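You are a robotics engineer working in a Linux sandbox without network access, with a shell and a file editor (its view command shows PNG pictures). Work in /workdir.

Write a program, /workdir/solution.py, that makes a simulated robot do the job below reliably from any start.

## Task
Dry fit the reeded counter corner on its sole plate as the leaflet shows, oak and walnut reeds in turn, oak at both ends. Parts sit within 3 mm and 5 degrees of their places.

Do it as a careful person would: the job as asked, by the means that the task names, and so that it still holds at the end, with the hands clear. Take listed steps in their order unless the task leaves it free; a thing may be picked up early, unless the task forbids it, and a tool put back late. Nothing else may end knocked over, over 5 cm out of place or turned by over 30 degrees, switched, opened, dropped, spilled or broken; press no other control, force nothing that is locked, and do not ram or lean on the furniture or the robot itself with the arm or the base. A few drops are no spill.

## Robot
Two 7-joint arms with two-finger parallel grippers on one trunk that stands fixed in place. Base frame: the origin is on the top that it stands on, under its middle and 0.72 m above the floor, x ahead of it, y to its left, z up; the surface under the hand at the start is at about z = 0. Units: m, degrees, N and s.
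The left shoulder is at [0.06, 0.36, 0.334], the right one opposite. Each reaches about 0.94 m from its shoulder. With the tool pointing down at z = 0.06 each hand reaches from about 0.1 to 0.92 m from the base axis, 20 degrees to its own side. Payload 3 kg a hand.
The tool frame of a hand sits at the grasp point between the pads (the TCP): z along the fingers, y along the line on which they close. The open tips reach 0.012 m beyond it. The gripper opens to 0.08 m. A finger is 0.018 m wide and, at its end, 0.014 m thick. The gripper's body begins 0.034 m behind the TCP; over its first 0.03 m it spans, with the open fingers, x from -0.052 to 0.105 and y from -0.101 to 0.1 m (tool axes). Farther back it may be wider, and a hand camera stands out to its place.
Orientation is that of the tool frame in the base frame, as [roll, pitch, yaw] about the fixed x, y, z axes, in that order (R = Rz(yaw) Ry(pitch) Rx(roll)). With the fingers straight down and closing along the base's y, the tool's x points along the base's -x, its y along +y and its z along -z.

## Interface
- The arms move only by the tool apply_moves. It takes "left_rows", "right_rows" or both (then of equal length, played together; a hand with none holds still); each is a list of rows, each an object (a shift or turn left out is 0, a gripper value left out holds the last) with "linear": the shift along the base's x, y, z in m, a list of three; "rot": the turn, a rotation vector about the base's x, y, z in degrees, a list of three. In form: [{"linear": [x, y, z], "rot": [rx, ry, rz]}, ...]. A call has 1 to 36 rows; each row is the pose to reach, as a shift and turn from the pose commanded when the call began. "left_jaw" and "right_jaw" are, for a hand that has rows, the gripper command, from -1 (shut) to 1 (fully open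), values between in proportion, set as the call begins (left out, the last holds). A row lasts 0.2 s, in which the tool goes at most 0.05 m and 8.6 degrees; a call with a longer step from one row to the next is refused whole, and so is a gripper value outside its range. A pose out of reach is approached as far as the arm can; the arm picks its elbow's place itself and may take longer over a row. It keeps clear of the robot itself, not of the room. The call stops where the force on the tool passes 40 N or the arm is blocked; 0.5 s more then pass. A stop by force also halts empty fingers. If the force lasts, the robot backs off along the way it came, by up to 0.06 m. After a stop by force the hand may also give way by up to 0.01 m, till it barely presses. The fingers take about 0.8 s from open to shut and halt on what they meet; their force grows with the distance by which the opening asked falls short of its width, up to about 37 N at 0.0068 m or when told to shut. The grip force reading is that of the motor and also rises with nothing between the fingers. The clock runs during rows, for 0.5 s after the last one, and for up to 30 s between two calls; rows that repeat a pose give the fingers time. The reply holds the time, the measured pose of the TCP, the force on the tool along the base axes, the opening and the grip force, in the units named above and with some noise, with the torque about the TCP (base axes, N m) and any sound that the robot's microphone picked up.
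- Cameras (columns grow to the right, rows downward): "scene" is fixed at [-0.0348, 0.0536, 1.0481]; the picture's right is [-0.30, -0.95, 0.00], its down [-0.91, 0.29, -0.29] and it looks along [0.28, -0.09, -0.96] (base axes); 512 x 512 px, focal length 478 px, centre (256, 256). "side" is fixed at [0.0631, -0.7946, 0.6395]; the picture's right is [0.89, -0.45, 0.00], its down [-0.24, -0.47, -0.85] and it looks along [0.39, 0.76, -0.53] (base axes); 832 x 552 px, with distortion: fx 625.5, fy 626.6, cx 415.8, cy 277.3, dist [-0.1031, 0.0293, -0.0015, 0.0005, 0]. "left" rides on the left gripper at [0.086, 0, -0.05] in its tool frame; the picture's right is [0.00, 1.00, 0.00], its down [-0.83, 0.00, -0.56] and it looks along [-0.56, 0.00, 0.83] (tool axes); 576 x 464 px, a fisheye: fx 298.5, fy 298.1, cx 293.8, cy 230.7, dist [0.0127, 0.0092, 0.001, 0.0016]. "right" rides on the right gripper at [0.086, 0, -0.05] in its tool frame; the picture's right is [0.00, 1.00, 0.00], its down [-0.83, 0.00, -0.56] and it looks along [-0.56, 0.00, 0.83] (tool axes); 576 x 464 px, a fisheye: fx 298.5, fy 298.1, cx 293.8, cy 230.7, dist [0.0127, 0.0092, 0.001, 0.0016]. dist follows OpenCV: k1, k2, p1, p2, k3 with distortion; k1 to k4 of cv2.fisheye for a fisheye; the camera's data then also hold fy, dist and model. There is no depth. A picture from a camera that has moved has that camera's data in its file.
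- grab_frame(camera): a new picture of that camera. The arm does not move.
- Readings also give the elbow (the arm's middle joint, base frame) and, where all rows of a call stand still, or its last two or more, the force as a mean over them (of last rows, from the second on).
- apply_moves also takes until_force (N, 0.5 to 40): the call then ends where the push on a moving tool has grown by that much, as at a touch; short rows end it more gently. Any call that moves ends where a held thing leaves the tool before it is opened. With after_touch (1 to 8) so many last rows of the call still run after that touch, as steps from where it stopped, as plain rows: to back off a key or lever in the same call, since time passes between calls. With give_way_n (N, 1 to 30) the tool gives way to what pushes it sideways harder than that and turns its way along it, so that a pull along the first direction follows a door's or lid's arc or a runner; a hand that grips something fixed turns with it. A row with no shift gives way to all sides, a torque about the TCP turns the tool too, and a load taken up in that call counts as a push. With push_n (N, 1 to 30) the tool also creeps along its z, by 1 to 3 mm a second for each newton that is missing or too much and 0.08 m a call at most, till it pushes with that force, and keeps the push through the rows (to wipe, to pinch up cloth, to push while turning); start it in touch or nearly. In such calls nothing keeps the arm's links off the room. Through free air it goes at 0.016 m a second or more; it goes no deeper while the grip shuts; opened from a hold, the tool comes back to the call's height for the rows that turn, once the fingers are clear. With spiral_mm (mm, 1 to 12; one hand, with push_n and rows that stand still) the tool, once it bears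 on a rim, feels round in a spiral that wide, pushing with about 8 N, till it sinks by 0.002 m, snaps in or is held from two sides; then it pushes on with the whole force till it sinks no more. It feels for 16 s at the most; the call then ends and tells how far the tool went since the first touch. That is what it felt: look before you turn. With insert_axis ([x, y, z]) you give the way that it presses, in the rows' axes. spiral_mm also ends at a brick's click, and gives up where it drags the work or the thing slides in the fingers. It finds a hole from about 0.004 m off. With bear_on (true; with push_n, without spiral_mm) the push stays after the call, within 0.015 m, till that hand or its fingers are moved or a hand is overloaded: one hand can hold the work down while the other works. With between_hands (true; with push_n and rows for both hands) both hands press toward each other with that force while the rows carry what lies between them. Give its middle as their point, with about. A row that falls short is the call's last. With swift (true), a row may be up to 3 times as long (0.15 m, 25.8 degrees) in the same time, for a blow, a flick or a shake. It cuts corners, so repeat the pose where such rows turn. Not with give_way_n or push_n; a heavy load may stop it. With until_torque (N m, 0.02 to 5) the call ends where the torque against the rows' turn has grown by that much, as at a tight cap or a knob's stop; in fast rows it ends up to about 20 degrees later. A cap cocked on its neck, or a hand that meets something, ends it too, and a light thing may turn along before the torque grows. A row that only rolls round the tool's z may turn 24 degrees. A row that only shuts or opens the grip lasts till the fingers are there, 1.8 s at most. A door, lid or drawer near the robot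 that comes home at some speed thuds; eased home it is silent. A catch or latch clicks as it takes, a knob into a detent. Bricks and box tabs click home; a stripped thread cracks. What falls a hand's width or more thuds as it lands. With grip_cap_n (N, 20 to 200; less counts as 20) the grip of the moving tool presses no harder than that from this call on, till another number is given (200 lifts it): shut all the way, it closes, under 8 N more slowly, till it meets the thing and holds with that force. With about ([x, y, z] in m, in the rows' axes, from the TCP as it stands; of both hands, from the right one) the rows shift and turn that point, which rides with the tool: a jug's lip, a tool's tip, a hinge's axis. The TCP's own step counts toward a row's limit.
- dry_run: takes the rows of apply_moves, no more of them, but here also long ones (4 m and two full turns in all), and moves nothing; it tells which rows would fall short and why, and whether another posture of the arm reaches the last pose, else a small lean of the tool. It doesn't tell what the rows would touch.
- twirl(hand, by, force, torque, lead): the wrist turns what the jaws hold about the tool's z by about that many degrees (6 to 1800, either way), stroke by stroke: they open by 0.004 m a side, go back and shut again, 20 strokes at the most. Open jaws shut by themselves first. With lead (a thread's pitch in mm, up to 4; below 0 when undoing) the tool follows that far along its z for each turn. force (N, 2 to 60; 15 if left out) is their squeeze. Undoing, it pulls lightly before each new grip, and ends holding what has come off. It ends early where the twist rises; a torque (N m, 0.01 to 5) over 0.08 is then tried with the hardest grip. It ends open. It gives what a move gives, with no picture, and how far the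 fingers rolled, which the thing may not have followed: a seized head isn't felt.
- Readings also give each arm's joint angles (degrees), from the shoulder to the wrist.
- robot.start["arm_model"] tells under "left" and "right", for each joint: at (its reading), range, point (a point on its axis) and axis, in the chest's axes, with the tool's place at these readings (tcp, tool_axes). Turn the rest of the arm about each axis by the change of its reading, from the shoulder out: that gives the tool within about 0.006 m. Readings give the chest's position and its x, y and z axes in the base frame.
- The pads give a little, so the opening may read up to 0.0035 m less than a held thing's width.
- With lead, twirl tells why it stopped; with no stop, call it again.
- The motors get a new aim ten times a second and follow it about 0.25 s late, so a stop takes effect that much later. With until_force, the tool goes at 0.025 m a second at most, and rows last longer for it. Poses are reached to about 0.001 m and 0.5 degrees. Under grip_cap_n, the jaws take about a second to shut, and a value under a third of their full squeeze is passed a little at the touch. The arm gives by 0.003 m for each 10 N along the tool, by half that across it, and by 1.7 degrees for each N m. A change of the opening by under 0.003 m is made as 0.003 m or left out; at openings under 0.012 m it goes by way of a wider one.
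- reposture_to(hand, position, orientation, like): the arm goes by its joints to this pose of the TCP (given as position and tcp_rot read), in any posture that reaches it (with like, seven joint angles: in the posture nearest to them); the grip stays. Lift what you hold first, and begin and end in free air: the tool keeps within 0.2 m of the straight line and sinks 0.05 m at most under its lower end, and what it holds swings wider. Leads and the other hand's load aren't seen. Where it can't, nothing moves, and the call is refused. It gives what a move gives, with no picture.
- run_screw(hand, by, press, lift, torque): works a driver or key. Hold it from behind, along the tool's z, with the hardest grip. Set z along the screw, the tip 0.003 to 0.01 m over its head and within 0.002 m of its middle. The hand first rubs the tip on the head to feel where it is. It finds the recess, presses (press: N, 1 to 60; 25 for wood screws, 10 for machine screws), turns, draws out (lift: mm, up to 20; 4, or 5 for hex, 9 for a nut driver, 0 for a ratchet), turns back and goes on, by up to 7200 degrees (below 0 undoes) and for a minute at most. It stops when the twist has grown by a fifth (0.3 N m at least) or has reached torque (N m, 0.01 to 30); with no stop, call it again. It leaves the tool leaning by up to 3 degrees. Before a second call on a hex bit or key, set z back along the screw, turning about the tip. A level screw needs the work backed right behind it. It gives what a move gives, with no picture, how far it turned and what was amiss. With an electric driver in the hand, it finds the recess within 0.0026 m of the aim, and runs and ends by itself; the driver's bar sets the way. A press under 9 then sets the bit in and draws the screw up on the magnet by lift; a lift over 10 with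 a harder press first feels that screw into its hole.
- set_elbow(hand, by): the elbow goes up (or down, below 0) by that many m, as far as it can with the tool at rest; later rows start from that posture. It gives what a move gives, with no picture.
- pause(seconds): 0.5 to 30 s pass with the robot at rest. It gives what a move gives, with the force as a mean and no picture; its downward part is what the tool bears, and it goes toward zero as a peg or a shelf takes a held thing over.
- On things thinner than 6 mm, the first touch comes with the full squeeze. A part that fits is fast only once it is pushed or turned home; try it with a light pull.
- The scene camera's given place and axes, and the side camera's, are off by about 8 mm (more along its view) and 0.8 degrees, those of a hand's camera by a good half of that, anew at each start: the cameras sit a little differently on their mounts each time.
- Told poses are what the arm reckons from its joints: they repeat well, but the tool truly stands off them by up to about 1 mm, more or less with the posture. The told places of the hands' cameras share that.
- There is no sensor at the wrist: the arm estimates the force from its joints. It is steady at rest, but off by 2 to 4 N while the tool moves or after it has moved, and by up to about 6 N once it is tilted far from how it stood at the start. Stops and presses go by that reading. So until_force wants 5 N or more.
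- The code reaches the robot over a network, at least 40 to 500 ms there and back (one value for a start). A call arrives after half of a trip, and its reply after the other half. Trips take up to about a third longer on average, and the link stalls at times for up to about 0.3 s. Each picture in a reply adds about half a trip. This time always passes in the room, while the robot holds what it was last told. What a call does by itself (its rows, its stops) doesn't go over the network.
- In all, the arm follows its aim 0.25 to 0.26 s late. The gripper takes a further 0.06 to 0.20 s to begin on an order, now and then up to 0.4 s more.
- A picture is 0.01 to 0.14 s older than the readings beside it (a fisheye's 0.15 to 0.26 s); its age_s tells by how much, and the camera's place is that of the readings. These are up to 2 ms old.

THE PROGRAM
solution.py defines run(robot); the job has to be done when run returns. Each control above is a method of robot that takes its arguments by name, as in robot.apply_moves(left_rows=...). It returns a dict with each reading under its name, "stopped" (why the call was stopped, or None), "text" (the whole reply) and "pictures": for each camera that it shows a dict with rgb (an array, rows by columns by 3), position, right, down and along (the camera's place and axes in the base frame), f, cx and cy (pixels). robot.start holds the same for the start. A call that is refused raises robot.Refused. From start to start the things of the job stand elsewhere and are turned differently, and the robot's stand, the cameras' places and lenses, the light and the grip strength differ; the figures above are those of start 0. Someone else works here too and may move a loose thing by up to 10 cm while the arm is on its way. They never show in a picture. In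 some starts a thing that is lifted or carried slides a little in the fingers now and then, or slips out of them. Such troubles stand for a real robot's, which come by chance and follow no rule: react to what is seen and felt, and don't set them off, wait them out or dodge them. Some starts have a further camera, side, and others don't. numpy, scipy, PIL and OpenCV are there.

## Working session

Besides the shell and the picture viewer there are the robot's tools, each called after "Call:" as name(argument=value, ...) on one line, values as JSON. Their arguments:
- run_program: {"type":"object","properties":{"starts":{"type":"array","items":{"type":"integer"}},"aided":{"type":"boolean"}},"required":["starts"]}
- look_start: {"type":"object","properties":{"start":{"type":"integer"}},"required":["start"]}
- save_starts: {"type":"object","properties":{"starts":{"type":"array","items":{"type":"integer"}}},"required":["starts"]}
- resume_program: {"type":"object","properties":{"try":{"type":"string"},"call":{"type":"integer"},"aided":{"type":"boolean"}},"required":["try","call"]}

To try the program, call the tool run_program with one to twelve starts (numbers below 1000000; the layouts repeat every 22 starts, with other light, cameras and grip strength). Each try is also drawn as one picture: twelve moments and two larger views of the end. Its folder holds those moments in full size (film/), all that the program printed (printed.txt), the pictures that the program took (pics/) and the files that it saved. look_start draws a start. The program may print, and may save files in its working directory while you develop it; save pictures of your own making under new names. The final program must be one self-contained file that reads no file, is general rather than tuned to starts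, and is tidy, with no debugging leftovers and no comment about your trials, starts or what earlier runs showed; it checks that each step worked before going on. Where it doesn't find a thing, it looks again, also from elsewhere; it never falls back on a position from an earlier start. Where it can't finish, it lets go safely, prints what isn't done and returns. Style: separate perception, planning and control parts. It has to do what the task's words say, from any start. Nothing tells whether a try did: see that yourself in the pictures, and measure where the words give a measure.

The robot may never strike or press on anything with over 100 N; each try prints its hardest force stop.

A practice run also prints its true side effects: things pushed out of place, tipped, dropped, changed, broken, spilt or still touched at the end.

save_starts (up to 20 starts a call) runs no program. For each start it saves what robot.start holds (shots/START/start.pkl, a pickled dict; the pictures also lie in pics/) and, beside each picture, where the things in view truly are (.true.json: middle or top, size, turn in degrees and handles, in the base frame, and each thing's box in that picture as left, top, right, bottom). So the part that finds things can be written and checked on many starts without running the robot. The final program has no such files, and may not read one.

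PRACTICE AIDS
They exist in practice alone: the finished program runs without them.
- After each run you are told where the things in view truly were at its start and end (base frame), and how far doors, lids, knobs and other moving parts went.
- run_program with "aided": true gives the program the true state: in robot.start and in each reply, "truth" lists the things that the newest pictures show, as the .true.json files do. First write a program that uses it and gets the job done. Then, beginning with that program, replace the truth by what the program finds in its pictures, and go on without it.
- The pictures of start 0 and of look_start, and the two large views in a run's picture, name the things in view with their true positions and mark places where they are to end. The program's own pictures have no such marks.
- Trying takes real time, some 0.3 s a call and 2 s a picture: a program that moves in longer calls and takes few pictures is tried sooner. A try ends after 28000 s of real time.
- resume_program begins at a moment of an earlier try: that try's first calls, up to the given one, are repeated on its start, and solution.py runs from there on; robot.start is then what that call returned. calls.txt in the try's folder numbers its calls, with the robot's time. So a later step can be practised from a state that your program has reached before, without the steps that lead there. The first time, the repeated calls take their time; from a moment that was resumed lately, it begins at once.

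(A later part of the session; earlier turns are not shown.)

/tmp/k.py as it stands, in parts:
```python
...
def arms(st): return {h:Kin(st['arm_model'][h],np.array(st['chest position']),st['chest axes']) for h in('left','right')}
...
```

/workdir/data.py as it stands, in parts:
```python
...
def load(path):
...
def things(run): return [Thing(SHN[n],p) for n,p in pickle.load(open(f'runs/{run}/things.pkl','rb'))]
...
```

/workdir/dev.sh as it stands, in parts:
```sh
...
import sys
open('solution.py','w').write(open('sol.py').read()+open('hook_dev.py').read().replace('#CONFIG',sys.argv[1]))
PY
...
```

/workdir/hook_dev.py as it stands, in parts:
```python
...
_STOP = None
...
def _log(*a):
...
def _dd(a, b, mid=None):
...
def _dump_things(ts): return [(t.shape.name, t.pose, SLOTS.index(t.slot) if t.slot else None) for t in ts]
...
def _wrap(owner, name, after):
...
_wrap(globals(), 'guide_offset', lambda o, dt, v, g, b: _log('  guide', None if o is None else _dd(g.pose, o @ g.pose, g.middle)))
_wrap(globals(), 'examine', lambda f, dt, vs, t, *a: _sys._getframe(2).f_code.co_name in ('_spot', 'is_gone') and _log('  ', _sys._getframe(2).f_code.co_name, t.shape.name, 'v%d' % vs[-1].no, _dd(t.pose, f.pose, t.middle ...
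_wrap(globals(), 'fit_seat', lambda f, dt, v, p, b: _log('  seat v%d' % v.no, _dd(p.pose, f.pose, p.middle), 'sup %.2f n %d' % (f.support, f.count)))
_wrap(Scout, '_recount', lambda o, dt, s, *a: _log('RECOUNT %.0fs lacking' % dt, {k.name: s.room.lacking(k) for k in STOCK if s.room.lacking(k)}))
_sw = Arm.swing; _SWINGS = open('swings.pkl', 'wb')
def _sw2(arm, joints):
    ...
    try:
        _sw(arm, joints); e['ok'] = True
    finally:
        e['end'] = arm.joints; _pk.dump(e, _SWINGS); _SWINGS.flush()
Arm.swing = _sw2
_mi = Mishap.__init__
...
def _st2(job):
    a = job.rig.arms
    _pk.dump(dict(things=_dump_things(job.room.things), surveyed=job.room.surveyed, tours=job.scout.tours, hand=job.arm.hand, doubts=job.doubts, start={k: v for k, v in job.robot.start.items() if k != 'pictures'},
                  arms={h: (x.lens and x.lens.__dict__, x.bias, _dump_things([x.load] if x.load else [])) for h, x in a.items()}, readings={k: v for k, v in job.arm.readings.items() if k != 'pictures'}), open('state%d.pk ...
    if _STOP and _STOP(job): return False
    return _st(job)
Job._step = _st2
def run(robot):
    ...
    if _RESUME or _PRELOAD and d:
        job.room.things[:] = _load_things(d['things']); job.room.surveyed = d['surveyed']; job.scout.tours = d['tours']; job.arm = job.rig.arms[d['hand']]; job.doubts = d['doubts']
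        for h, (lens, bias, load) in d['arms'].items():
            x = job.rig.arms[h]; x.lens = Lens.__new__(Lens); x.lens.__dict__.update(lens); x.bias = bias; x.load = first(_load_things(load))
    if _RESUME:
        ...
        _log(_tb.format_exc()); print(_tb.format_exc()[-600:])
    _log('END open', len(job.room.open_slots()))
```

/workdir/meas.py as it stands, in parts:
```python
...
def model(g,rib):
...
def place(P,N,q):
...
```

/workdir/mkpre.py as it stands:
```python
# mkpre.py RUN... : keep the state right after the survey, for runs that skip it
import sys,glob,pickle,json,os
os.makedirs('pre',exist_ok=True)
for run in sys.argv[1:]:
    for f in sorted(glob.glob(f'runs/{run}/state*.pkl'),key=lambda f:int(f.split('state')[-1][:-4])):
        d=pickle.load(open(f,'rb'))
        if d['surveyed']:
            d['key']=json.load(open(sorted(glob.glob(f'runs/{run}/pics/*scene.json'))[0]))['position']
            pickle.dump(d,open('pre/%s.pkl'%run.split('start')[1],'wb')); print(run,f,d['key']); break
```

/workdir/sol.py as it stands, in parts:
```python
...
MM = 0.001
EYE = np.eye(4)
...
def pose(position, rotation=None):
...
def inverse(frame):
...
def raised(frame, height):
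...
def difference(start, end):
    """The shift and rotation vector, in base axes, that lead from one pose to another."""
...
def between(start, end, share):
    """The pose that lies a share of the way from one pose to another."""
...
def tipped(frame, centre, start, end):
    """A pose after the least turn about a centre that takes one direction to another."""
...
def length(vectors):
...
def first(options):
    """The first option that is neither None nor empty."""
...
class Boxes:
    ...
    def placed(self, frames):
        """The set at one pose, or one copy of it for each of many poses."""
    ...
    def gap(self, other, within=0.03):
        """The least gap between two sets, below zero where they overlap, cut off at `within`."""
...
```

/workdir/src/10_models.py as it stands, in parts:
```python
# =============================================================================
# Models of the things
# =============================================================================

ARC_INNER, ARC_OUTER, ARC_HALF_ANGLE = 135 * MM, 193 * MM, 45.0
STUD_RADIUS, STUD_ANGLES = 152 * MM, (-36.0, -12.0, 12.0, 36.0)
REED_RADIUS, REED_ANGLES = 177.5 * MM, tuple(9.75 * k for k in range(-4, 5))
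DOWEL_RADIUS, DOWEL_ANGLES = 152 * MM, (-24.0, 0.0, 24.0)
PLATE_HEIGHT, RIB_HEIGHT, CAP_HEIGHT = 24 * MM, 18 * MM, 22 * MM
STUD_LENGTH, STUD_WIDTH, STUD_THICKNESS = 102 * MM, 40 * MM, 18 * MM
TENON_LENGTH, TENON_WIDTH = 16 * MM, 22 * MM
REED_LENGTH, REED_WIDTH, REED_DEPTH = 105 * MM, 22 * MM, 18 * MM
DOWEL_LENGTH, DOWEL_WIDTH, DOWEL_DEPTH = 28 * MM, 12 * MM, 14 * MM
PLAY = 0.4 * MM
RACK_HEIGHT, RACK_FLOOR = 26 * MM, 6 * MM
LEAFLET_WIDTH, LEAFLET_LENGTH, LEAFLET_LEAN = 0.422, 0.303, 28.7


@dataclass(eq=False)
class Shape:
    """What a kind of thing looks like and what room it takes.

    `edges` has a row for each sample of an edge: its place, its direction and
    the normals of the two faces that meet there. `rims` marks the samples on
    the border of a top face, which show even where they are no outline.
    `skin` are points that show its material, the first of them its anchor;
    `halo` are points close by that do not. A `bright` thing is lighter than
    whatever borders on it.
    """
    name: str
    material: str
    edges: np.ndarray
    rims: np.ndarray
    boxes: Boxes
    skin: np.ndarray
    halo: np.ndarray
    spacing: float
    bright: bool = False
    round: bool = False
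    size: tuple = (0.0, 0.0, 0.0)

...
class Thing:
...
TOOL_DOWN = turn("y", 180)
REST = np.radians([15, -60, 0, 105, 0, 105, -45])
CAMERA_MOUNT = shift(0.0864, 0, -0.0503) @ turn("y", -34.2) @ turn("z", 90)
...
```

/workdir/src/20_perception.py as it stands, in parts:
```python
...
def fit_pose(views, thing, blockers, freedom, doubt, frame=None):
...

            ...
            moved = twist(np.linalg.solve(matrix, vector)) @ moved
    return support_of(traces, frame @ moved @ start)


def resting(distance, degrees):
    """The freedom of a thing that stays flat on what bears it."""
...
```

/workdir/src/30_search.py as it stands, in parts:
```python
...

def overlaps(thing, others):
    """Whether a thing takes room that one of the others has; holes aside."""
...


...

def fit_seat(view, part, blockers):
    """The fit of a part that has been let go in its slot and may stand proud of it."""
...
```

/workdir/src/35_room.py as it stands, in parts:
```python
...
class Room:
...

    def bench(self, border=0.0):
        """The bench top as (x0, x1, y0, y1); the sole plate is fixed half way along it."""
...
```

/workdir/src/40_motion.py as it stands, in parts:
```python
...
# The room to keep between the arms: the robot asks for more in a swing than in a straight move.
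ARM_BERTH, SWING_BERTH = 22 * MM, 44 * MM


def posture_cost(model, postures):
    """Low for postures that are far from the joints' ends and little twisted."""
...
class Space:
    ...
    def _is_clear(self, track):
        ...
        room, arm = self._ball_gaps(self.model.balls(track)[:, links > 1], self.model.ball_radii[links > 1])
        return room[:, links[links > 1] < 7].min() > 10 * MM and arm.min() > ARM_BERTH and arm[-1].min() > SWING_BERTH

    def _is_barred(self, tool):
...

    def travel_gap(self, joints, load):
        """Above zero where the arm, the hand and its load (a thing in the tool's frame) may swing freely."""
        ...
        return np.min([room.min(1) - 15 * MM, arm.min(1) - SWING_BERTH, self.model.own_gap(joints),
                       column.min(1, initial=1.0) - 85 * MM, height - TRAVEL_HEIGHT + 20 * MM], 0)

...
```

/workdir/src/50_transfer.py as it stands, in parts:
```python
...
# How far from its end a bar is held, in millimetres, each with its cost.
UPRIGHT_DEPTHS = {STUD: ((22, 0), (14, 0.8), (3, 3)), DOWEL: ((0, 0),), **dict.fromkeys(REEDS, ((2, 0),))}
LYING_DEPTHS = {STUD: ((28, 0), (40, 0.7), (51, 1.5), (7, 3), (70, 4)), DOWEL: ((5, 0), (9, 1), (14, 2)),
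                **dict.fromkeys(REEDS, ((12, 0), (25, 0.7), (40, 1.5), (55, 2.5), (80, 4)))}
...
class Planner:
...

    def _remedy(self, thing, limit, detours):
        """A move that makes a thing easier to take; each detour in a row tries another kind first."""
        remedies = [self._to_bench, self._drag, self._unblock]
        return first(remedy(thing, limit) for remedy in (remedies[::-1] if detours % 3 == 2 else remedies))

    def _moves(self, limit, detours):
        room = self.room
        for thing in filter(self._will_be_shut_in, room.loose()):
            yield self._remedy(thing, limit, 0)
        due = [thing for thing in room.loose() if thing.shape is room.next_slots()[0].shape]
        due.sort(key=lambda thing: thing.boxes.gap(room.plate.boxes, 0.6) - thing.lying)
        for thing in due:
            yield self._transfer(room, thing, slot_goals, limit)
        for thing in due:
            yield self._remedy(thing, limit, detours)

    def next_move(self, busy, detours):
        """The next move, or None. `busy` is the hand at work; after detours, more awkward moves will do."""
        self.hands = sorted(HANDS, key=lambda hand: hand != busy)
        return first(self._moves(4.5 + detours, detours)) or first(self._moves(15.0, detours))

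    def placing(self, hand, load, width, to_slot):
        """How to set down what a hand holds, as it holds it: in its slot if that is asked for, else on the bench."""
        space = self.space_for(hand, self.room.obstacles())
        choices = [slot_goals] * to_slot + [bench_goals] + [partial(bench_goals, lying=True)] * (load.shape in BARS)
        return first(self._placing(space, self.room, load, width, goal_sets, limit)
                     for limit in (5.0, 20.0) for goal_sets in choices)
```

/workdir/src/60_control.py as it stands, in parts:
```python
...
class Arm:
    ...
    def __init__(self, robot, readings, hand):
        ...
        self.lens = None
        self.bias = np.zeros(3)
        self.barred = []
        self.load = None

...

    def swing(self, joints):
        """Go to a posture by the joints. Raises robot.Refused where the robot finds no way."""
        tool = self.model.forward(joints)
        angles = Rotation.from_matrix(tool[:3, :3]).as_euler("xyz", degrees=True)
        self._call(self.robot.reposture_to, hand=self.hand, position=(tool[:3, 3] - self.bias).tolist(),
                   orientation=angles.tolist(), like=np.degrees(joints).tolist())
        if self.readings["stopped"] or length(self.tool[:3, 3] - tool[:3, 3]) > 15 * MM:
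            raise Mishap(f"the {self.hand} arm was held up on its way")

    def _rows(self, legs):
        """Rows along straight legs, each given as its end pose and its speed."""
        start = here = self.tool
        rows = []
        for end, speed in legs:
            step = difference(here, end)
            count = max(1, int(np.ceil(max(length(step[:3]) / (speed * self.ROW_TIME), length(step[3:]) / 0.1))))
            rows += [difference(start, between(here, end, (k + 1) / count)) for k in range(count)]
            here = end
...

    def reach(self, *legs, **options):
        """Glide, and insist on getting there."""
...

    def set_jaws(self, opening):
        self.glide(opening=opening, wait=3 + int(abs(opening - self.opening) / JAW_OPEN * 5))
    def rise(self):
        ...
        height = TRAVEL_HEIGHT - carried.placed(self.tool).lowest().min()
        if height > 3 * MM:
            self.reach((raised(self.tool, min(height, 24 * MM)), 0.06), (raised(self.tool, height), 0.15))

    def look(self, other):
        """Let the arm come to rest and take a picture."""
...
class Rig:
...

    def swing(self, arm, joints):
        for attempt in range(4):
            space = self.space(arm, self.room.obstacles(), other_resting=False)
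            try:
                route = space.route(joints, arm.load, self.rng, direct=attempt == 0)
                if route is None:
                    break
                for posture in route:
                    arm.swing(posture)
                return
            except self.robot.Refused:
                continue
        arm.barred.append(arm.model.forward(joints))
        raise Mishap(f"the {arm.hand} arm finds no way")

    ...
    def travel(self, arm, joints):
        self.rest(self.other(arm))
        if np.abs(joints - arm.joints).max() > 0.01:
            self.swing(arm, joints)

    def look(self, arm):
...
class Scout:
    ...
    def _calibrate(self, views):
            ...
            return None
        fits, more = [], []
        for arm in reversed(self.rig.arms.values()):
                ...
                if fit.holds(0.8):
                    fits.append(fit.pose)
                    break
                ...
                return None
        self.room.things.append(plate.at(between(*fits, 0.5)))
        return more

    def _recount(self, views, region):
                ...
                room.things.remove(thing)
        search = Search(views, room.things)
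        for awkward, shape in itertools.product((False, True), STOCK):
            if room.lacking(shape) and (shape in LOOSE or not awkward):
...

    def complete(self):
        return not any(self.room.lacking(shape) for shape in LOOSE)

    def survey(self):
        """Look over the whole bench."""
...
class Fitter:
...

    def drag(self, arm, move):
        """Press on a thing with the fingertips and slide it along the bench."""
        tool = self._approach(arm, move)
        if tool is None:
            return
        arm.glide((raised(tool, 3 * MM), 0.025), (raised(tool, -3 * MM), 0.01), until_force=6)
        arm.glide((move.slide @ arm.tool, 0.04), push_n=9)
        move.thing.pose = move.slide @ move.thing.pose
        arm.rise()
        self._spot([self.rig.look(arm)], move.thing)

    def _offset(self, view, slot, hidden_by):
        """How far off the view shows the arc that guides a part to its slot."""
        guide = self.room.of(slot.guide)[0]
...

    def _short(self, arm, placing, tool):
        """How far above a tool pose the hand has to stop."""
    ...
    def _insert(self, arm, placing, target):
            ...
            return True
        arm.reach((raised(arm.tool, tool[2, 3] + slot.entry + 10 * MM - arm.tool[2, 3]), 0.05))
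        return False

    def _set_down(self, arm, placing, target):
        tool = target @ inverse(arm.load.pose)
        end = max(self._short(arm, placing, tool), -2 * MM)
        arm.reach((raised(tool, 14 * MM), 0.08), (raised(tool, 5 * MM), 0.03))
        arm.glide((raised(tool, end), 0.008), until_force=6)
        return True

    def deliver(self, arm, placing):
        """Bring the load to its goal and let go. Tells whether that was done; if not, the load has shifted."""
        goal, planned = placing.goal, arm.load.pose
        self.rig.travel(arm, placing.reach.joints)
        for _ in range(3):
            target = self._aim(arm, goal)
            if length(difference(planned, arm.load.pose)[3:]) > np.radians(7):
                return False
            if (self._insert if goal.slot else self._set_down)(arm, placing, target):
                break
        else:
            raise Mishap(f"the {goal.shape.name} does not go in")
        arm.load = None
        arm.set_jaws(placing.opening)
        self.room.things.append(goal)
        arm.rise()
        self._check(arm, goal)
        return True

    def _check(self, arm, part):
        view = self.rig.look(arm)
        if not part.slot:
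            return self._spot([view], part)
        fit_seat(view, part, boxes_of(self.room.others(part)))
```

```bash
cd /workdir
python3 - <<'E'
def sub(f,a,b):
    s=open(f).read(); assert s.count(a)>=1,(f,a); open(f,'w').write(s.replace(a,b,1))
f='src/10_models.py'
sub(f,'28 * MM, 12 * MM, 14 * MM','28 * MM, 12 * MM, 12 * MM')
sub(f,'[15, -60, 0, 105, 0, 105, -45]','[15, -44, 0, 95, 0, 110, -45]')
f='src/20_perception.py'
sub(f,'''    return support_of(traces, frame @ moved @ start)


def resting''','''    fit = support_of(traces, frame @ moved @ start)
    if thing.shape.round:
        unspun = pose(fit.pose[:3, 3], thing.pose[:3, :3])
        fit.pose = tipped(unspun, fit.pose[:3, 3], thing.pose[:3, 2], fit.pose[:3, 2])
    return fit


def resting''')
f='src/30_search.py'
s=open(f).read(); i=s.index('def fit_seat'); 
s=s[:i]+'''def is_seated(view, part, blockers):
    """Whether a view bears out a part in its slot. Of a reed it only shows that it does not stand proud."""
    freedom = (1 * MM, 1 * MM, 3 * MM, 1.5, 1.5, 1.5)
    home, proud = (fit_pose([view], part.at(raised(part.pose, height)), blockers, freedom, 3 * MM)
                   for height in (0.0, min(part.slot.entry, REED_DEPTH)))
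    if part.shape in REEDS:
        return not (proud.holds(0.7) and proud.pose[2, 3] - part.pose[2, 3] > 12 * MM)
    return home.holds(max(0.4, proud.support - 0.1)) and mismatch(part, part.at(home.pose)) < 3.5 * MM


'''
open(f,'w').write(s)
f='src/35_room.py'
sub(f,'''    def bench(self''','''    def missing(self):
        """How many of the parts are nowhere known to be."""
        return sum(self.lacking(shape) for shape in LOOSE)

    def bench(self''')
f='src/40_motion.py'
sub(f,'ARM_BERTH, SWING_BERTH = 22 * MM, 44 * MM\n','ARM_BERTH, SWING_BERTH = 22 * MM, 44 * MM\n# How far back the upper arm may lean in a swing.\nBACKMOST = np.radians(-48)\n')
sub(f,'''        return room[:, links[links > 1] < 7].min() > 10 * MM and arm.min() > ARM_BERTH and arm[-1].min() > SWING_BERTH
''','''        return (room[:, links[links > 1] < 7].min() > 10 * MM and arm.min() > ARM_BERTH
                and arm[-1].min() > SWING_BERTH and track[-1, 1] > BACKMOST)
''')
sub(f,'''                       column.min(1, initial=1.0) - 85 * MM, height - TRAVEL_HEIGHT + 20 * MM], 0)''','''                       column.min(1, initial=1.0) - 85 * MM, height - TRAVEL_HEIGHT + 20 * MM,
                       0.3 * (joints[:, 1] - BACKMOST)], 0)''')
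f='src/50_transfer.py'
sub(f,'''UPRIGHT_DEPTHS = {STUD: ((22, 0), (14, 0.8), (3, 3)), DOWEL: ((0, 0),), **dict.fromkeys(REEDS, ((2, 0),))}
''','''UPRIGHT_DEPTHS = {STUD: ((22, 0), (14, 0.8), (3, 3)), DOWEL: ((6, 0), (0, 1)),
                  **dict.fromkeys(REEDS, ((12, 0), (2, 1.5)))}
''')
s=open(f).read(); i=s.index('    def _remedy'); j=s.index('    def placing(')
s=s[:i]+'''    def _remedy(self, thing, limit, detours):
        """A move that makes a thing easier to take; each detour in a row tries another kind first."""
        remedies = [self._to_bench, self._unblock] + [self._drag] * (limit > AWKWARD)
        return first(remedy(thing, limit) for remedy in (remedies[::-1] if detours % 3 == 2 else remedies))

    def _moves(self, detours):
        """Moves, or None for each that can't be made, in the order of their merit."""
        room = self.room
        for thing, limit in itertools.product(filter(self._will_be_shut_in, room.loose()), (EASY, AWKWARD + 1)):
            yield self._remedy(thing, limit, 0)
        due = [thing for thing in room.loose() if thing.shape is room.next_slots()[0].shape]
        due.sort(key=lambda thing: thing.boxes.gap(room.plate.boxes, 0.6) - thing.lying)
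        for limit in (EASY + detours, AWKWARD + detours, LAST_RESORT):
            for thing in due:
                yield self._transfer(room, thing, slot_goals, limit)
            for thing in due:
                yield self._remedy(thing, limit, detours)

    def next_move(self, busy, detours):
        """The next move, or None. `busy` is the hand at work; after detours, more awkward moves will do."""
        self.hands = sorted(HANDS, key=lambda hand: hand != busy)
        return first(self._moves(detours))

'''+s[j:]
s=s.replace('''@dataclass
class Placing:''','''# Limits to the cost of a move.
EASY, AWKWARD, LAST_RESORT = 4.5, 7.0, 15.0


@dataclass
class Placing:''')
s=s.replace('for limit in (5.0, 20.0) for goal_sets','for limit in (EASY, LAST_RESORT) for goal_sets')
s=s.replace('for limit in (EASY, LAST_RESORT) for goal_sets in choices)','for goal_sets in choices for limit in (EASY, LAST_RESORT))')
open(f,'w').write(s)

f='src/60_control.py'
s=open(f).read()
def cut(a,b,new):
    global s
    i=s.index(a); j=s.index(b,i) if b else len(s); s=s[:i]+new+s[j:]
s=s.replace('''        self.bias = np.zeros(3)
''','''        self.bias = np.zeros(3)
        self.offset = EYE
''')
cut('    def swing(self, joints):','    def _rows','''    def swing(self, joints):
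        """Go to a posture by the joints. Tells whether the robot found a way to it."""
        tool = self.model.forward(joints)
        angles = Rotation.from_matrix(tool[:3, :3]).as_euler("xyz", degrees=True)
        try:
            self._call(self.robot.reposture_to, hand=self.hand, position=(tool[:3, 3] - self.bias).tolist(),
                       orientation=angles.tolist(), like=np.degrees(joints).tolist())
        except self.robot.Refused:
            return False
        if self.readings["stopped"] or length(self.tool[:3, 3] - tool[:3, 3]) > 15 * MM:
            raise Mishap(f"the {self.hand} arm was held up on its way")
        return self.is_at(joints)

    def is_at(self, joints):
        return np.abs(self.joints - joints).max() < 0.5 and length((self.tool - self.model.forward(joints))[:3, 3]) < 0.02

''')
cut('    def reach(self','    def set_jaws','''    def reach(self, *legs, slack=3 * MM, **options):
        """Glide, and insist on getting there."""
        stopped = self.glide(*legs, **options)
        miss = difference(self.tool, legs[-1][0])
        if length(miss[:3]) > slack or length(miss[3:]) > 10 * slack:
            raise Mishap(f"the {self.hand} hand did not get where it was sent", self.tool[:3, 3] if stopped else None)

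''')
cut('        if height > 3 * MM:','    def look','''        if height > 8 * MM:
            self.reach((raised(self.tool, min(height, 24 * MM)), 0.06), (raised(self.tool, height), 0.15), slack=10 * MM)

''')
cut('    def swing(self, arm, joints):','    def travel','''    def swing(self, arm, joints):
        for attempt in range(4):
            space = self.space(arm, self.room.obstacles(), other_resting=False)
            route = space.route(joints, arm.load, self.rng, direct=attempt != 1)
            if route and all(arm.swing(posture) for posture in route):
                return
        arm.barred.append(arm.model.forward(joints))
        raise Mishap(f"the {arm.hand} arm finds no way")

    def rest(self, arm):
        if not arm.is_at(REST):
            self.swing(arm, REST)

''')
s=s.replace('''        if np.abs(joints - arm.joints).max() > 0.01:
            self.swing(arm, joints)
''','''        self.swing(arm, joints)
''')
s=s.replace('''        self.room.things.append(plate.at(between(*fits, 0.5)))
''','''        plate.pose = between(*fits.values(), 0.5)
        for arm, seen in fits.items():
            arm.offset = seen @ inverse(plate.pose)
        self.room.things.append(plate)
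''').replace('fits, more = [], []','fits, more = {}, []').replace('fits.append(fit.pose)','fits[arm] = fit.pose')
s=s.replace('''        search = Search(views, room.things)
''','''        for part in map(room.seated, room.next_slots()):
            if room.lacking(part.shape) and is_there(views, part, room.things):
                room.things.append(part)
        search = Search(views, room.things)
''')
cut('    def complete(self)','    def survey','')
cut('    def drag(self','    def _offset','''    def drag(self, arm, move):
        """Press on a thing with the fingertips and slide it along the bench."""
        tool = self._approach(arm, move)
        if tool is None:
            return
        arm.barred.append(tool)
        arm.glide((raised(tool, 3 * MM), 0.025), (raised(tool, -3 * MM), 0.01), until_force=6)
        arm.glide((raised(arm.tool, -1.5 * MM), 0.02), (raised(move.slide @ arm.tool, -1.5 * MM), 0.025), until_force=25)
        move.thing.pose = move.slide @ move.thing.pose
        arm.rise()
        self._spot([self.rig.look(arm)], move.thing)

''')
cut('    def _offset','    def _short','''    def _sight_guide(self, arm, view, slot):
        """Note how far off this hand's camera shows the arc that guides a part to its slot, if it shows it."""
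        guide = self.room.of(slot.guide)[0]
        sunk = [thing for thing in self.room.things if thing.slot and thing.shape in (STUD,) + REEDS and slot.guide is RIB]
        offset = guide_offset(view, guide, boxes_of(self.room.others(guide, *sunk)) + arm.load.boxes.placed(view.tool))
        if offset is not None:
            arm.offset = offset

    def _aim(self, arm, goal):
        """Look at the load and at its goal from close above. Returns the goal's pose as this camera sees it."""
        entry = goal.slot.entry if goal.slot else 20 * MM
        above = raised(goal.pose @ inverse(arm.load.pose), entry + 20 * MM)
        arm.reach((above, 0.12))
        if goal.slot and goal.shape in ARCS:
            arm.glide((pose(-0.12 * goal.pose[:3, 0]) @ above, 0.12))
        view = self.rig.look(arm)
        fit = fit_load(view, arm.load)
        if fit.holds(0.55):
            arm.load = arm.load.at(fit.pose)
        elif goal.slot:
            raise Mishap(f"the {goal.shape.name} can't be made out in the hand")
        if not goal.slot:
            return goal.pose
        self._sight_guide(arm, view, goal.slot)
        return arm.offset @ goal.pose

''')
s=s.replace('''        arm.reach((raised(arm.tool, tool[2, 3] + slot.entry + 10 * MM - arm.tool[2, 3]), 0.05))
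''','''        arm.glide((raised(tool, slot.entry + 20 * MM), 0.04))
''')
cut('    def _set_down',None,'''    def _set_down(self, arm, placing, target):
        """Lower the load till it stands on the bench, or the hand can go no deeper."""
        tool = target @ inverse(arm.load.pose)
        end = max(self._short(arm, placing, tool), -3 * MM)
        arm.glide((raised(tool, 30 * MM), 0.025), (raised(tool, 4 * MM), 0.025), (raised(tool, end), 0.008), until_force=7)
        return True

    def _sink(self, arm, opening):
        """Feel whether a reed that was let go has sunk into the plate; if not, push it on by its tip."""
        for _ in range(3):
            low = arm.tool
            arm.glide((raised(low, 6 * MM), 0.03))
            arm.set_jaws(0.0)
            if arm.opening < 5 * MM:
                return
            arm.glide((low, 0.01), until_force=12)
            arm.set_jaws(opening)

    def deliver(self, arm, placing):
        """Bring the load to its goal and let go. Tells whether that was done; if not, the load has shifted."""
        goal, planned = placing.goal, arm.load.pose
        self.rig.travel(arm, placing.reach.joints)
        for _ in range(3):
            target = self._aim(arm, goal)
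            if length(difference(planned, arm.load.pose)[3:]) > np.radians(7):
                return False
            if (self._insert if goal.slot else self._set_down)(arm, placing, target):
                break
        else:
            raise Mishap(f"the {goal.shape.name} does not go in", goal.middle)
        arm.load = None
        arm.set_jaws(placing.opening)
        self.room.things.append(goal)
        if goal.slot and goal.shape in REEDS:
            self._sink(arm, placing.opening)
        arm.rise()
        self._check(arm, goal)
        return True

    def _check(self, arm, part):
        """See that a part is where it was put."""
        view = self.rig.look(arm)
        if not part.slot:
            self._spot([view], part)
        elif not is_seated(view, replace(part, pose=arm.offset @ part.pose), boxes_of(self.room.others(part))):
            self.room.things.remove(part)
            raise Mishap(f"the {part.shape.name} does not seem to sit right", part.middle)

    def let_down(self, arm):
        """For want of a plan, lower the load where it is till it touches, and let go. Returns the place."""
        lowest = (hand_with(arm.load).placed(arm.tool)).lowest().min()
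        arm.glide((raised(arm.tool, -lowest), 0.025), until_force=7)
        arm.load = None
        arm.set_jaws(min(JAW_OPEN, arm.opening + 12 * MM))
        arm.rise()
        return arm.tool[:3, 3]


''')
open(f,'w').write(s)
f='src/30_search.py'
sub(f,'def overlaps(','''def is_there(views, thing, others):
    """Whether views bear a thing out just where it is supposed to be."""
    fit = examine(views, thing, others, 3 * MM)
    return fit.holds(least_support(thing.shape)) and mismatch(thing, thing.at(fit.pose)) < 2.5 * MM


def overlaps(''')
open('src/70_job.py','w').write('''# =============================================================================
# The job
# =============================================================================

class Job:
    """Works through the leaflet's steps and picks up again after mishaps."""

    # The effort, in steps, that may be spent on one part, and what a survey counts for.
    PATIENCE, SURVEY_EFFORT = 40, 6

    def __init__(self, robot):
        self.robot, self.room = robot, Room()
        self.rig = Rig(robot, self.room)
        self.scout, self.fitter = Scout(self.rig, self.room), Fitter(self.rig, self.room)
        self.planner = Planner(self.room, lambda hand, obstacles: self.rig.space(self.rig.arms[hand], obstacles))
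        self.arm = self.rig.arms["left"]
        self.effort = self.detours = self.setbacks = self.written_off = 0
        self.doubt = None

    def _forgive(self):
        """Let the hands try again where they have failed."""
        for arm in self.rig.arms.values():
            arm.barred.clear()

    def _survey(self):
        """Look over the bench; parts that this brings no trace of are not sought again before they are due."""
        missing = self.room.missing()
        self.effort += self.SURVEY_EFFORT
        self._forgive()
        self.scout.survey()
        if self.room.surveyed and self.room.missing() >= missing:
            self.written_off = self.room.missing()

    def _deliver(self, placing):
        if self.fitter.deliver(self.arm, placing):
            self.detours, self.setbacks = self.detours + 1, 0

    def _unload(self, to_slot):
        """Find a place for a load whose plan has failed."""
        arm = self.arm
        placing = self.setbacks < 6 and self.planner.placing(arm.hand, arm.load, arm.opening, to_slot)
        if placing:
            self._deliver(placing)
        else:
            self.doubt, self.setbacks = self.fitter.let_down(arm), 0

    def _carry_out(self, move):
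        self.arm = self.rig.arms[move.hand]
        if move.placing is None:
            self.detours += 1
            self.fitter.drag(self.arm, move)
        elif self.fitter.fetch(self.arm, move):
            self.setbacks = 0
            self._deliver(move.placing)

    def _step(self):
        """Do what is most pressing."""
        self.arm.rise()
        if self.arm.load:
            self._unload(to_slot=self.setbacks < 2)
        elif self.doubt is not None:
            place, self.doubt = self.doubt, None
            self.scout.look_around(place)
        else:
            move = self.room.missing() <= self.written_off and self.planner.next_move(self.arm.hand, self.detours)
            self._carry_out(move) if move else self._survey()

    def _attempt(self, action, *arguments):
        """Do something; after a mishap, note where to look again."""
        try:
            action(*arguments)
        except (Mishap, self.robot.Refused) as mishap:
            print(f"Setback: {mishap}.")
            self.setbacks += 1
            if getattr(mishap, "place", None) is not None:
                self.doubt = mishap.place

    def work(self):
        for arm in self.rig.arms.values():
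            self._attempt(arm.glide, (raised(arm.tool, max(0.0, 0.38 - arm.tool[2, 3])), 0.2))
        fewest = len(SLOTS)
        while self.room.open_slots() and self.effort < self.PATIENCE:
            self.effort += 1
            self._attempt(self._step)
            if len(self.room.open_slots()) < fewest:
                fewest, self.effort, self.detours = len(self.room.open_slots()), 0, 0
                self.written_off = min(self.written_off, self.room.missing())
                self._forgive()

    def withdraw(self):
        """Set down what is still held and take the hands clear."""
        for _ in range(8):
            self._attempt(self.arm.rise)
            if self.arm.load:
                self._attempt(self._unload, False)
        for arm in self.rig.arms.values():
            self._attempt(self.rig.rest, arm)

    def report(self):
        undone = [slot.shape.name for slot in self.room.open_slots()]
        print("Not fitted: " + ", ".join(undone) + "." if undone else "The corner is dry fitted.")


def run(robot):
    job = Job(robot)
    try:
        job.work()
    finally:
        job.withdraw()
        job.report()
''')
f='hook_dev.py'
s=open(f).read()
s=s.replace("doubts=job.doubts","doubt=job.doubt").replace("; job.doubts = d['doubts']","; job.doubt = d.get('doubt')")
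s=s.replace("_wrap(globals(), 'fit_seat', lambda f, dt, v, p, b: _log('  seat v%d' % v.no, _dd(p.pose, f.pose, p.middle), 'sup %.2f n %d' % (f.support, f.count)))","_wrap(globals(), 'is_seated', lambda f, dt, v, p, b: _log('  seat v%d' % v.no, f))\n_wrap(Arm, 'set_jaws', lambda f, dt, a, o: _sys._getframe(2).f_code.co_name == '_sink' and a.opening > .005 and _log('  SINK', a.opening))")
s=s.replace("    if _STOP and _STOP(job): return False\n","    if _STOP and _STOP(job): job.effort = 999; return\n")
s=s.replace("        _sw(arm, joints); e['ok'] = True\n","        e['ok'] = _sw(arm, joints); return e['ok']\n")
s=s.replace("    finally:\n        e['end']","    finally:\n        if not e['ok']: _log('  SWING failed', np.degrees(joints).round(), np.degrees(arm.joints).round())\n        e['end']")
s=s.replace("_sys._getframe(2).f_code.co_name in ('_spot', 'is_gone')","_sys._getframe(2).f_code.co_name in ('_spot', 'is_there')")
s=s.replace("(x.lens and x.lens.__dict__, x.bias, _dump_things([x.load] if x.load else [])) for h, x in a.items()},","(x.lens and {k: v for k, v in x.lens.__dict__.items() if k != 'coarse_rays'}, x.bias, _dump_things([x.load] if x.load else [])) for h, x in a.items()}, offsets={h: x.offset for h, x in a.items()},")
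s=s.replace("x.lens.__dict__.update(lens); x.bias = bias;","x.lens.__dict__.update(lens); x.lens.coarse_rays = x.lens.rays(np.stack(np.meshgrid(*[np.arange(0, n, 2) for n in x.lens.size]), -1)); x.offset = d.get('offsets', {}).get(h, EYE); x.bias = bias;")
s=s.replace("    _log('END open', len(job.room.open_slots()))","    import resource; _log('END open', len(job.room.open_slots()), 'rss', resource.getrusage(0).ru_maxrss // 1024)")
open(f,'w').write(s)
E
./build.sh; cat > t19.py <<'E'
from st import *
np.set_printoptions(precision=1)
for run in sys.argv[1:]:
  for f in sorted(glob.glob(f'runs/{run}/view*.pkl')):
    v=view(run,int(f[-7:-4]))
    if v.tag!='_check' or not v.things[-1].slot: continue
    part=v.things[-1]; part=Thing(part.shape,part.pose if part.shape is not DOWEL or run>'012' else raised(part.pose,2*MM),part.slot); B=boxes_of(v.things[:-1]); out=''
    for h in (0,min(part.slot.entry,REED_DEPTH)):
        fit=fit_pose([v],part.at(raised(part.pose,h)),B,(1*MM,1*MM,3*MM,1.5,1.5,1.5),3*MM); out+=' | sup %.2f n %3d dz %4.1f mm %.1f'%(fit.support,fit.count,(fit.pose-part.pose)[2,3]*1e3,mismatch(part,part.at(fit.pose))*1e3)
    print(run,v.no,part.shape.name,is_seated(v,part,B),out)
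E
python3 t19.py 011_start14 011_start1 011_start3
```

```text
011_start14 21 stud True  | sup 0.66 n 117 dz  0.7 mm 0.8 | sup 0.42 n 132 dz 15.1 mm 15.1
011_start14 25 stud True  | sup 0.93 n 113 dz  0.3 mm 0.6 | sup 0.46 n 132 dz 14.1 mm 14.2
011_start14 29 stud True  | sup 0.81 n 111 dz  0.9 mm 1.2 | sup 0.55 n 128 dz 15.3 mm 15.4
011_start14 39 stud True  | sup 0.81 n 108 dz  0.3 mm 1.0 | sup 0.56 n 131 dz 14.3 mm 14.4
011_start14 43 top rib True  | sup 0.95 n 538 dz  0.3 mm 0.4 | sup 0.22 n 535 dz  6.6 mm 18.4
011_start14 50 oak reed True  | sup 0.92 n  10 dz -0.0 mm 0.3 | sup 0.41 n  48 dz 16.1 mm 16.2
011_start14 54 oak reed True  | sup 0.00 n   0 dz  0.0 mm 0.0 | sup 0.16 n  31 dz 16.3 mm 16.3
011_start14 59 oak reed True  | sup 0.00 n   0 dz  0.0 mm 0.0 | sup 0.32 n  35 dz 19.0 mm 19.0
011_start14 65 oak reed True  | sup 0.86 n  26 dz  0.0 mm 0.8 | sup 0.54 n  76 dz 16.5 mm 16.5
011_start14 69 oak reed True  | sup 0.00 n   0 dz  0.0 mm 0.0 | sup 0.25 n  33 dz 16.7 mm 16.7
011_start14 73 walnut reed True  | sup 0.00 n   0 dz  0.0 mm 0.0 | sup 0.35 n  40 dz 24.2 mm 24.2
011_start14 91 walnut reed True  | sup 0.00 n   0 dz  0.0 mm 0.0 | sup 0.33 n  27 dz 12.4 mm 12.4
011_start14 97 walnut reed True  | sup 0.00 n   0 dz  0.0 mm 0.0 | sup 0.36 n  40 dz 24.1 mm 24.2
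011_start14 107 walnut reed True  | sup 0.91 n  28 dz -0.0 mm 0.8 | sup 0.58 n  76 dz 17.8 mm 17.9
011_start14 111 dowel True  | sup 0.96 n  42 dz  1.0 mm 1.1 | sup 0.53 n  68 dz 11.2 mm 11.2
011_start14 115 dowel True  | sup 0.98 n  41 dz  0.8 mm 0.9 | sup 0.50 n  66 dz 10.2 mm 10.2
011_start14 129 cap True  | sup 0.96 n 169 dz -0.1 mm 1.2 | sup 0.86 n 166 dz  3.2 mm 1.1
011_start1 21 stud True  | sup 0.85 n 115 dz  0.3 mm 1.0 | sup 0.47 n 128 dz 14.9 mm 14.9
011_start1 25 stud True  | sup 0.69 n 125 dz  0.3 mm 0.7 | sup 0.28 n 154 dz 17.7 mm 18.0
011_start1 29 stud True  | sup 0.84 n 109 dz  0.9 mm 1.2 | sup 0.52 n 129 dz 14.2 mm 14.2
011_start1 41 stud True  | sup 0.71 n 124 dz  0.3 mm 0.4 | sup 0.28 n 152 dz 14.4 mm 14.4
011_start1 52 top rib True  | sup 0.97 n 556 dz  0.0 mm 1.4 | sup 0.97 n 556 dz  0.0 mm 1.4
011_start1 58 oak reed True  | sup 0.00 n   0 dz  0.0 mm 0.0 | sup 0.17 n  33 dz 17.9 mm 17.9
011_start1 66 oak reed True  | sup 0.00 n   0 dz  0.0 mm 0.0 | sup 0.10 n  32 dz 18.0 mm 18.0
011_start1 70 oak reed True  | sup 0.73 n   6 dz -0.0 mm 0.1 | sup 0.46 n  46 dz 17.3 mm 17.4
011_start3 25 stud True  | sup 0.54 n 111 dz  0.2 mm 0.9 | sup 0.37 n 118 dz 16.3 mm 16.3
011_start3 29 stud True  | sup 0.73 n 113 dz -0.3 mm 0.4 | sup 0.51 n 127 dz 16.2 mm 16.3
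011_start3 33 stud True  | sup 0.72 n 121 dz -0.4 mm 1.2 | sup 0.26 n 136 dz 12.7 mm 13.0
011_start3 37 stud True  | sup 0.81 n 102 dz  1.2 mm 1.5 | sup 0.53 n 122 dz 15.3 mm 15.3
```

```bash
cd /workdir && ls && wc -l src/*.py && cat build.sh dev.sh par.sh
```

```text
build.sh
cam.py
col.pkl
col.py
data.py
dev.sh
exp1.py
hook_collect.py
hook_dev.py
kin.py
meas.py
mkpre.py
o1.txt
o2.txt
par.sh
pics
plane.py
pre
probe_lib.py
prof
runs
shots
sol.py
solution.py
src
st.py
start0
t1.py
t10.py
t11.py
t12.py
t13.py
t14.py
t15.py
t16.py
t17.py
t18.py
t19.py
t2.py
t3.py
t4.py
t5.py
t6.py
t7.py
t8.py
t9.py
tr.py
v
   229 src/00_geometry.py
   414 src/10_models.py
   276 src/20_perception.py
   289 src/30_search.py
    80 src/35_room.py
   155 src/40_motion.py
   333 src/50_transfer.py
   418 src/60_control.py
   110 src/70_job.py
  2304 total
#!/bin/sh
cd /workdir; cat src/*.py > sol.py
if [ "$1" = final ]; then cp sol.py solution.py; elif [ -n "$1" ]; then cat sol.py "$1" > solution.py; fi
#!/bin/sh
# dev.sh 'python config line' : build solution.py with the development hook
cd /workdir; ./build.sh; python3 - "$1" <<'PY'
import sys
open('solution.py','w').write(open('sol.py').read()+open('hook_dev.py').read().replace('#CONFIG',sys.argv[1]))
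PY
python3 -c "import ast;ast.parse(open('/workdir/solution.py').read())"
#!/bin/bash
# par.sh script args... : split the args over two processes
export OMP_NUM_THREADS=1 OPENBLAS_NUM_THREADS=1; s=$1; shift; a=("$@"); n=$(( (${#a[@]}+1)/2 ))
timeout ${T:-550} python3 $s "${a[@]:0:n}" > o1.txt 2>&1 & timeout ${T:-550} python3 $s "${a[@]:n}" > o2.txt 2>&1; wait; cat o1.txt o2.txt
```

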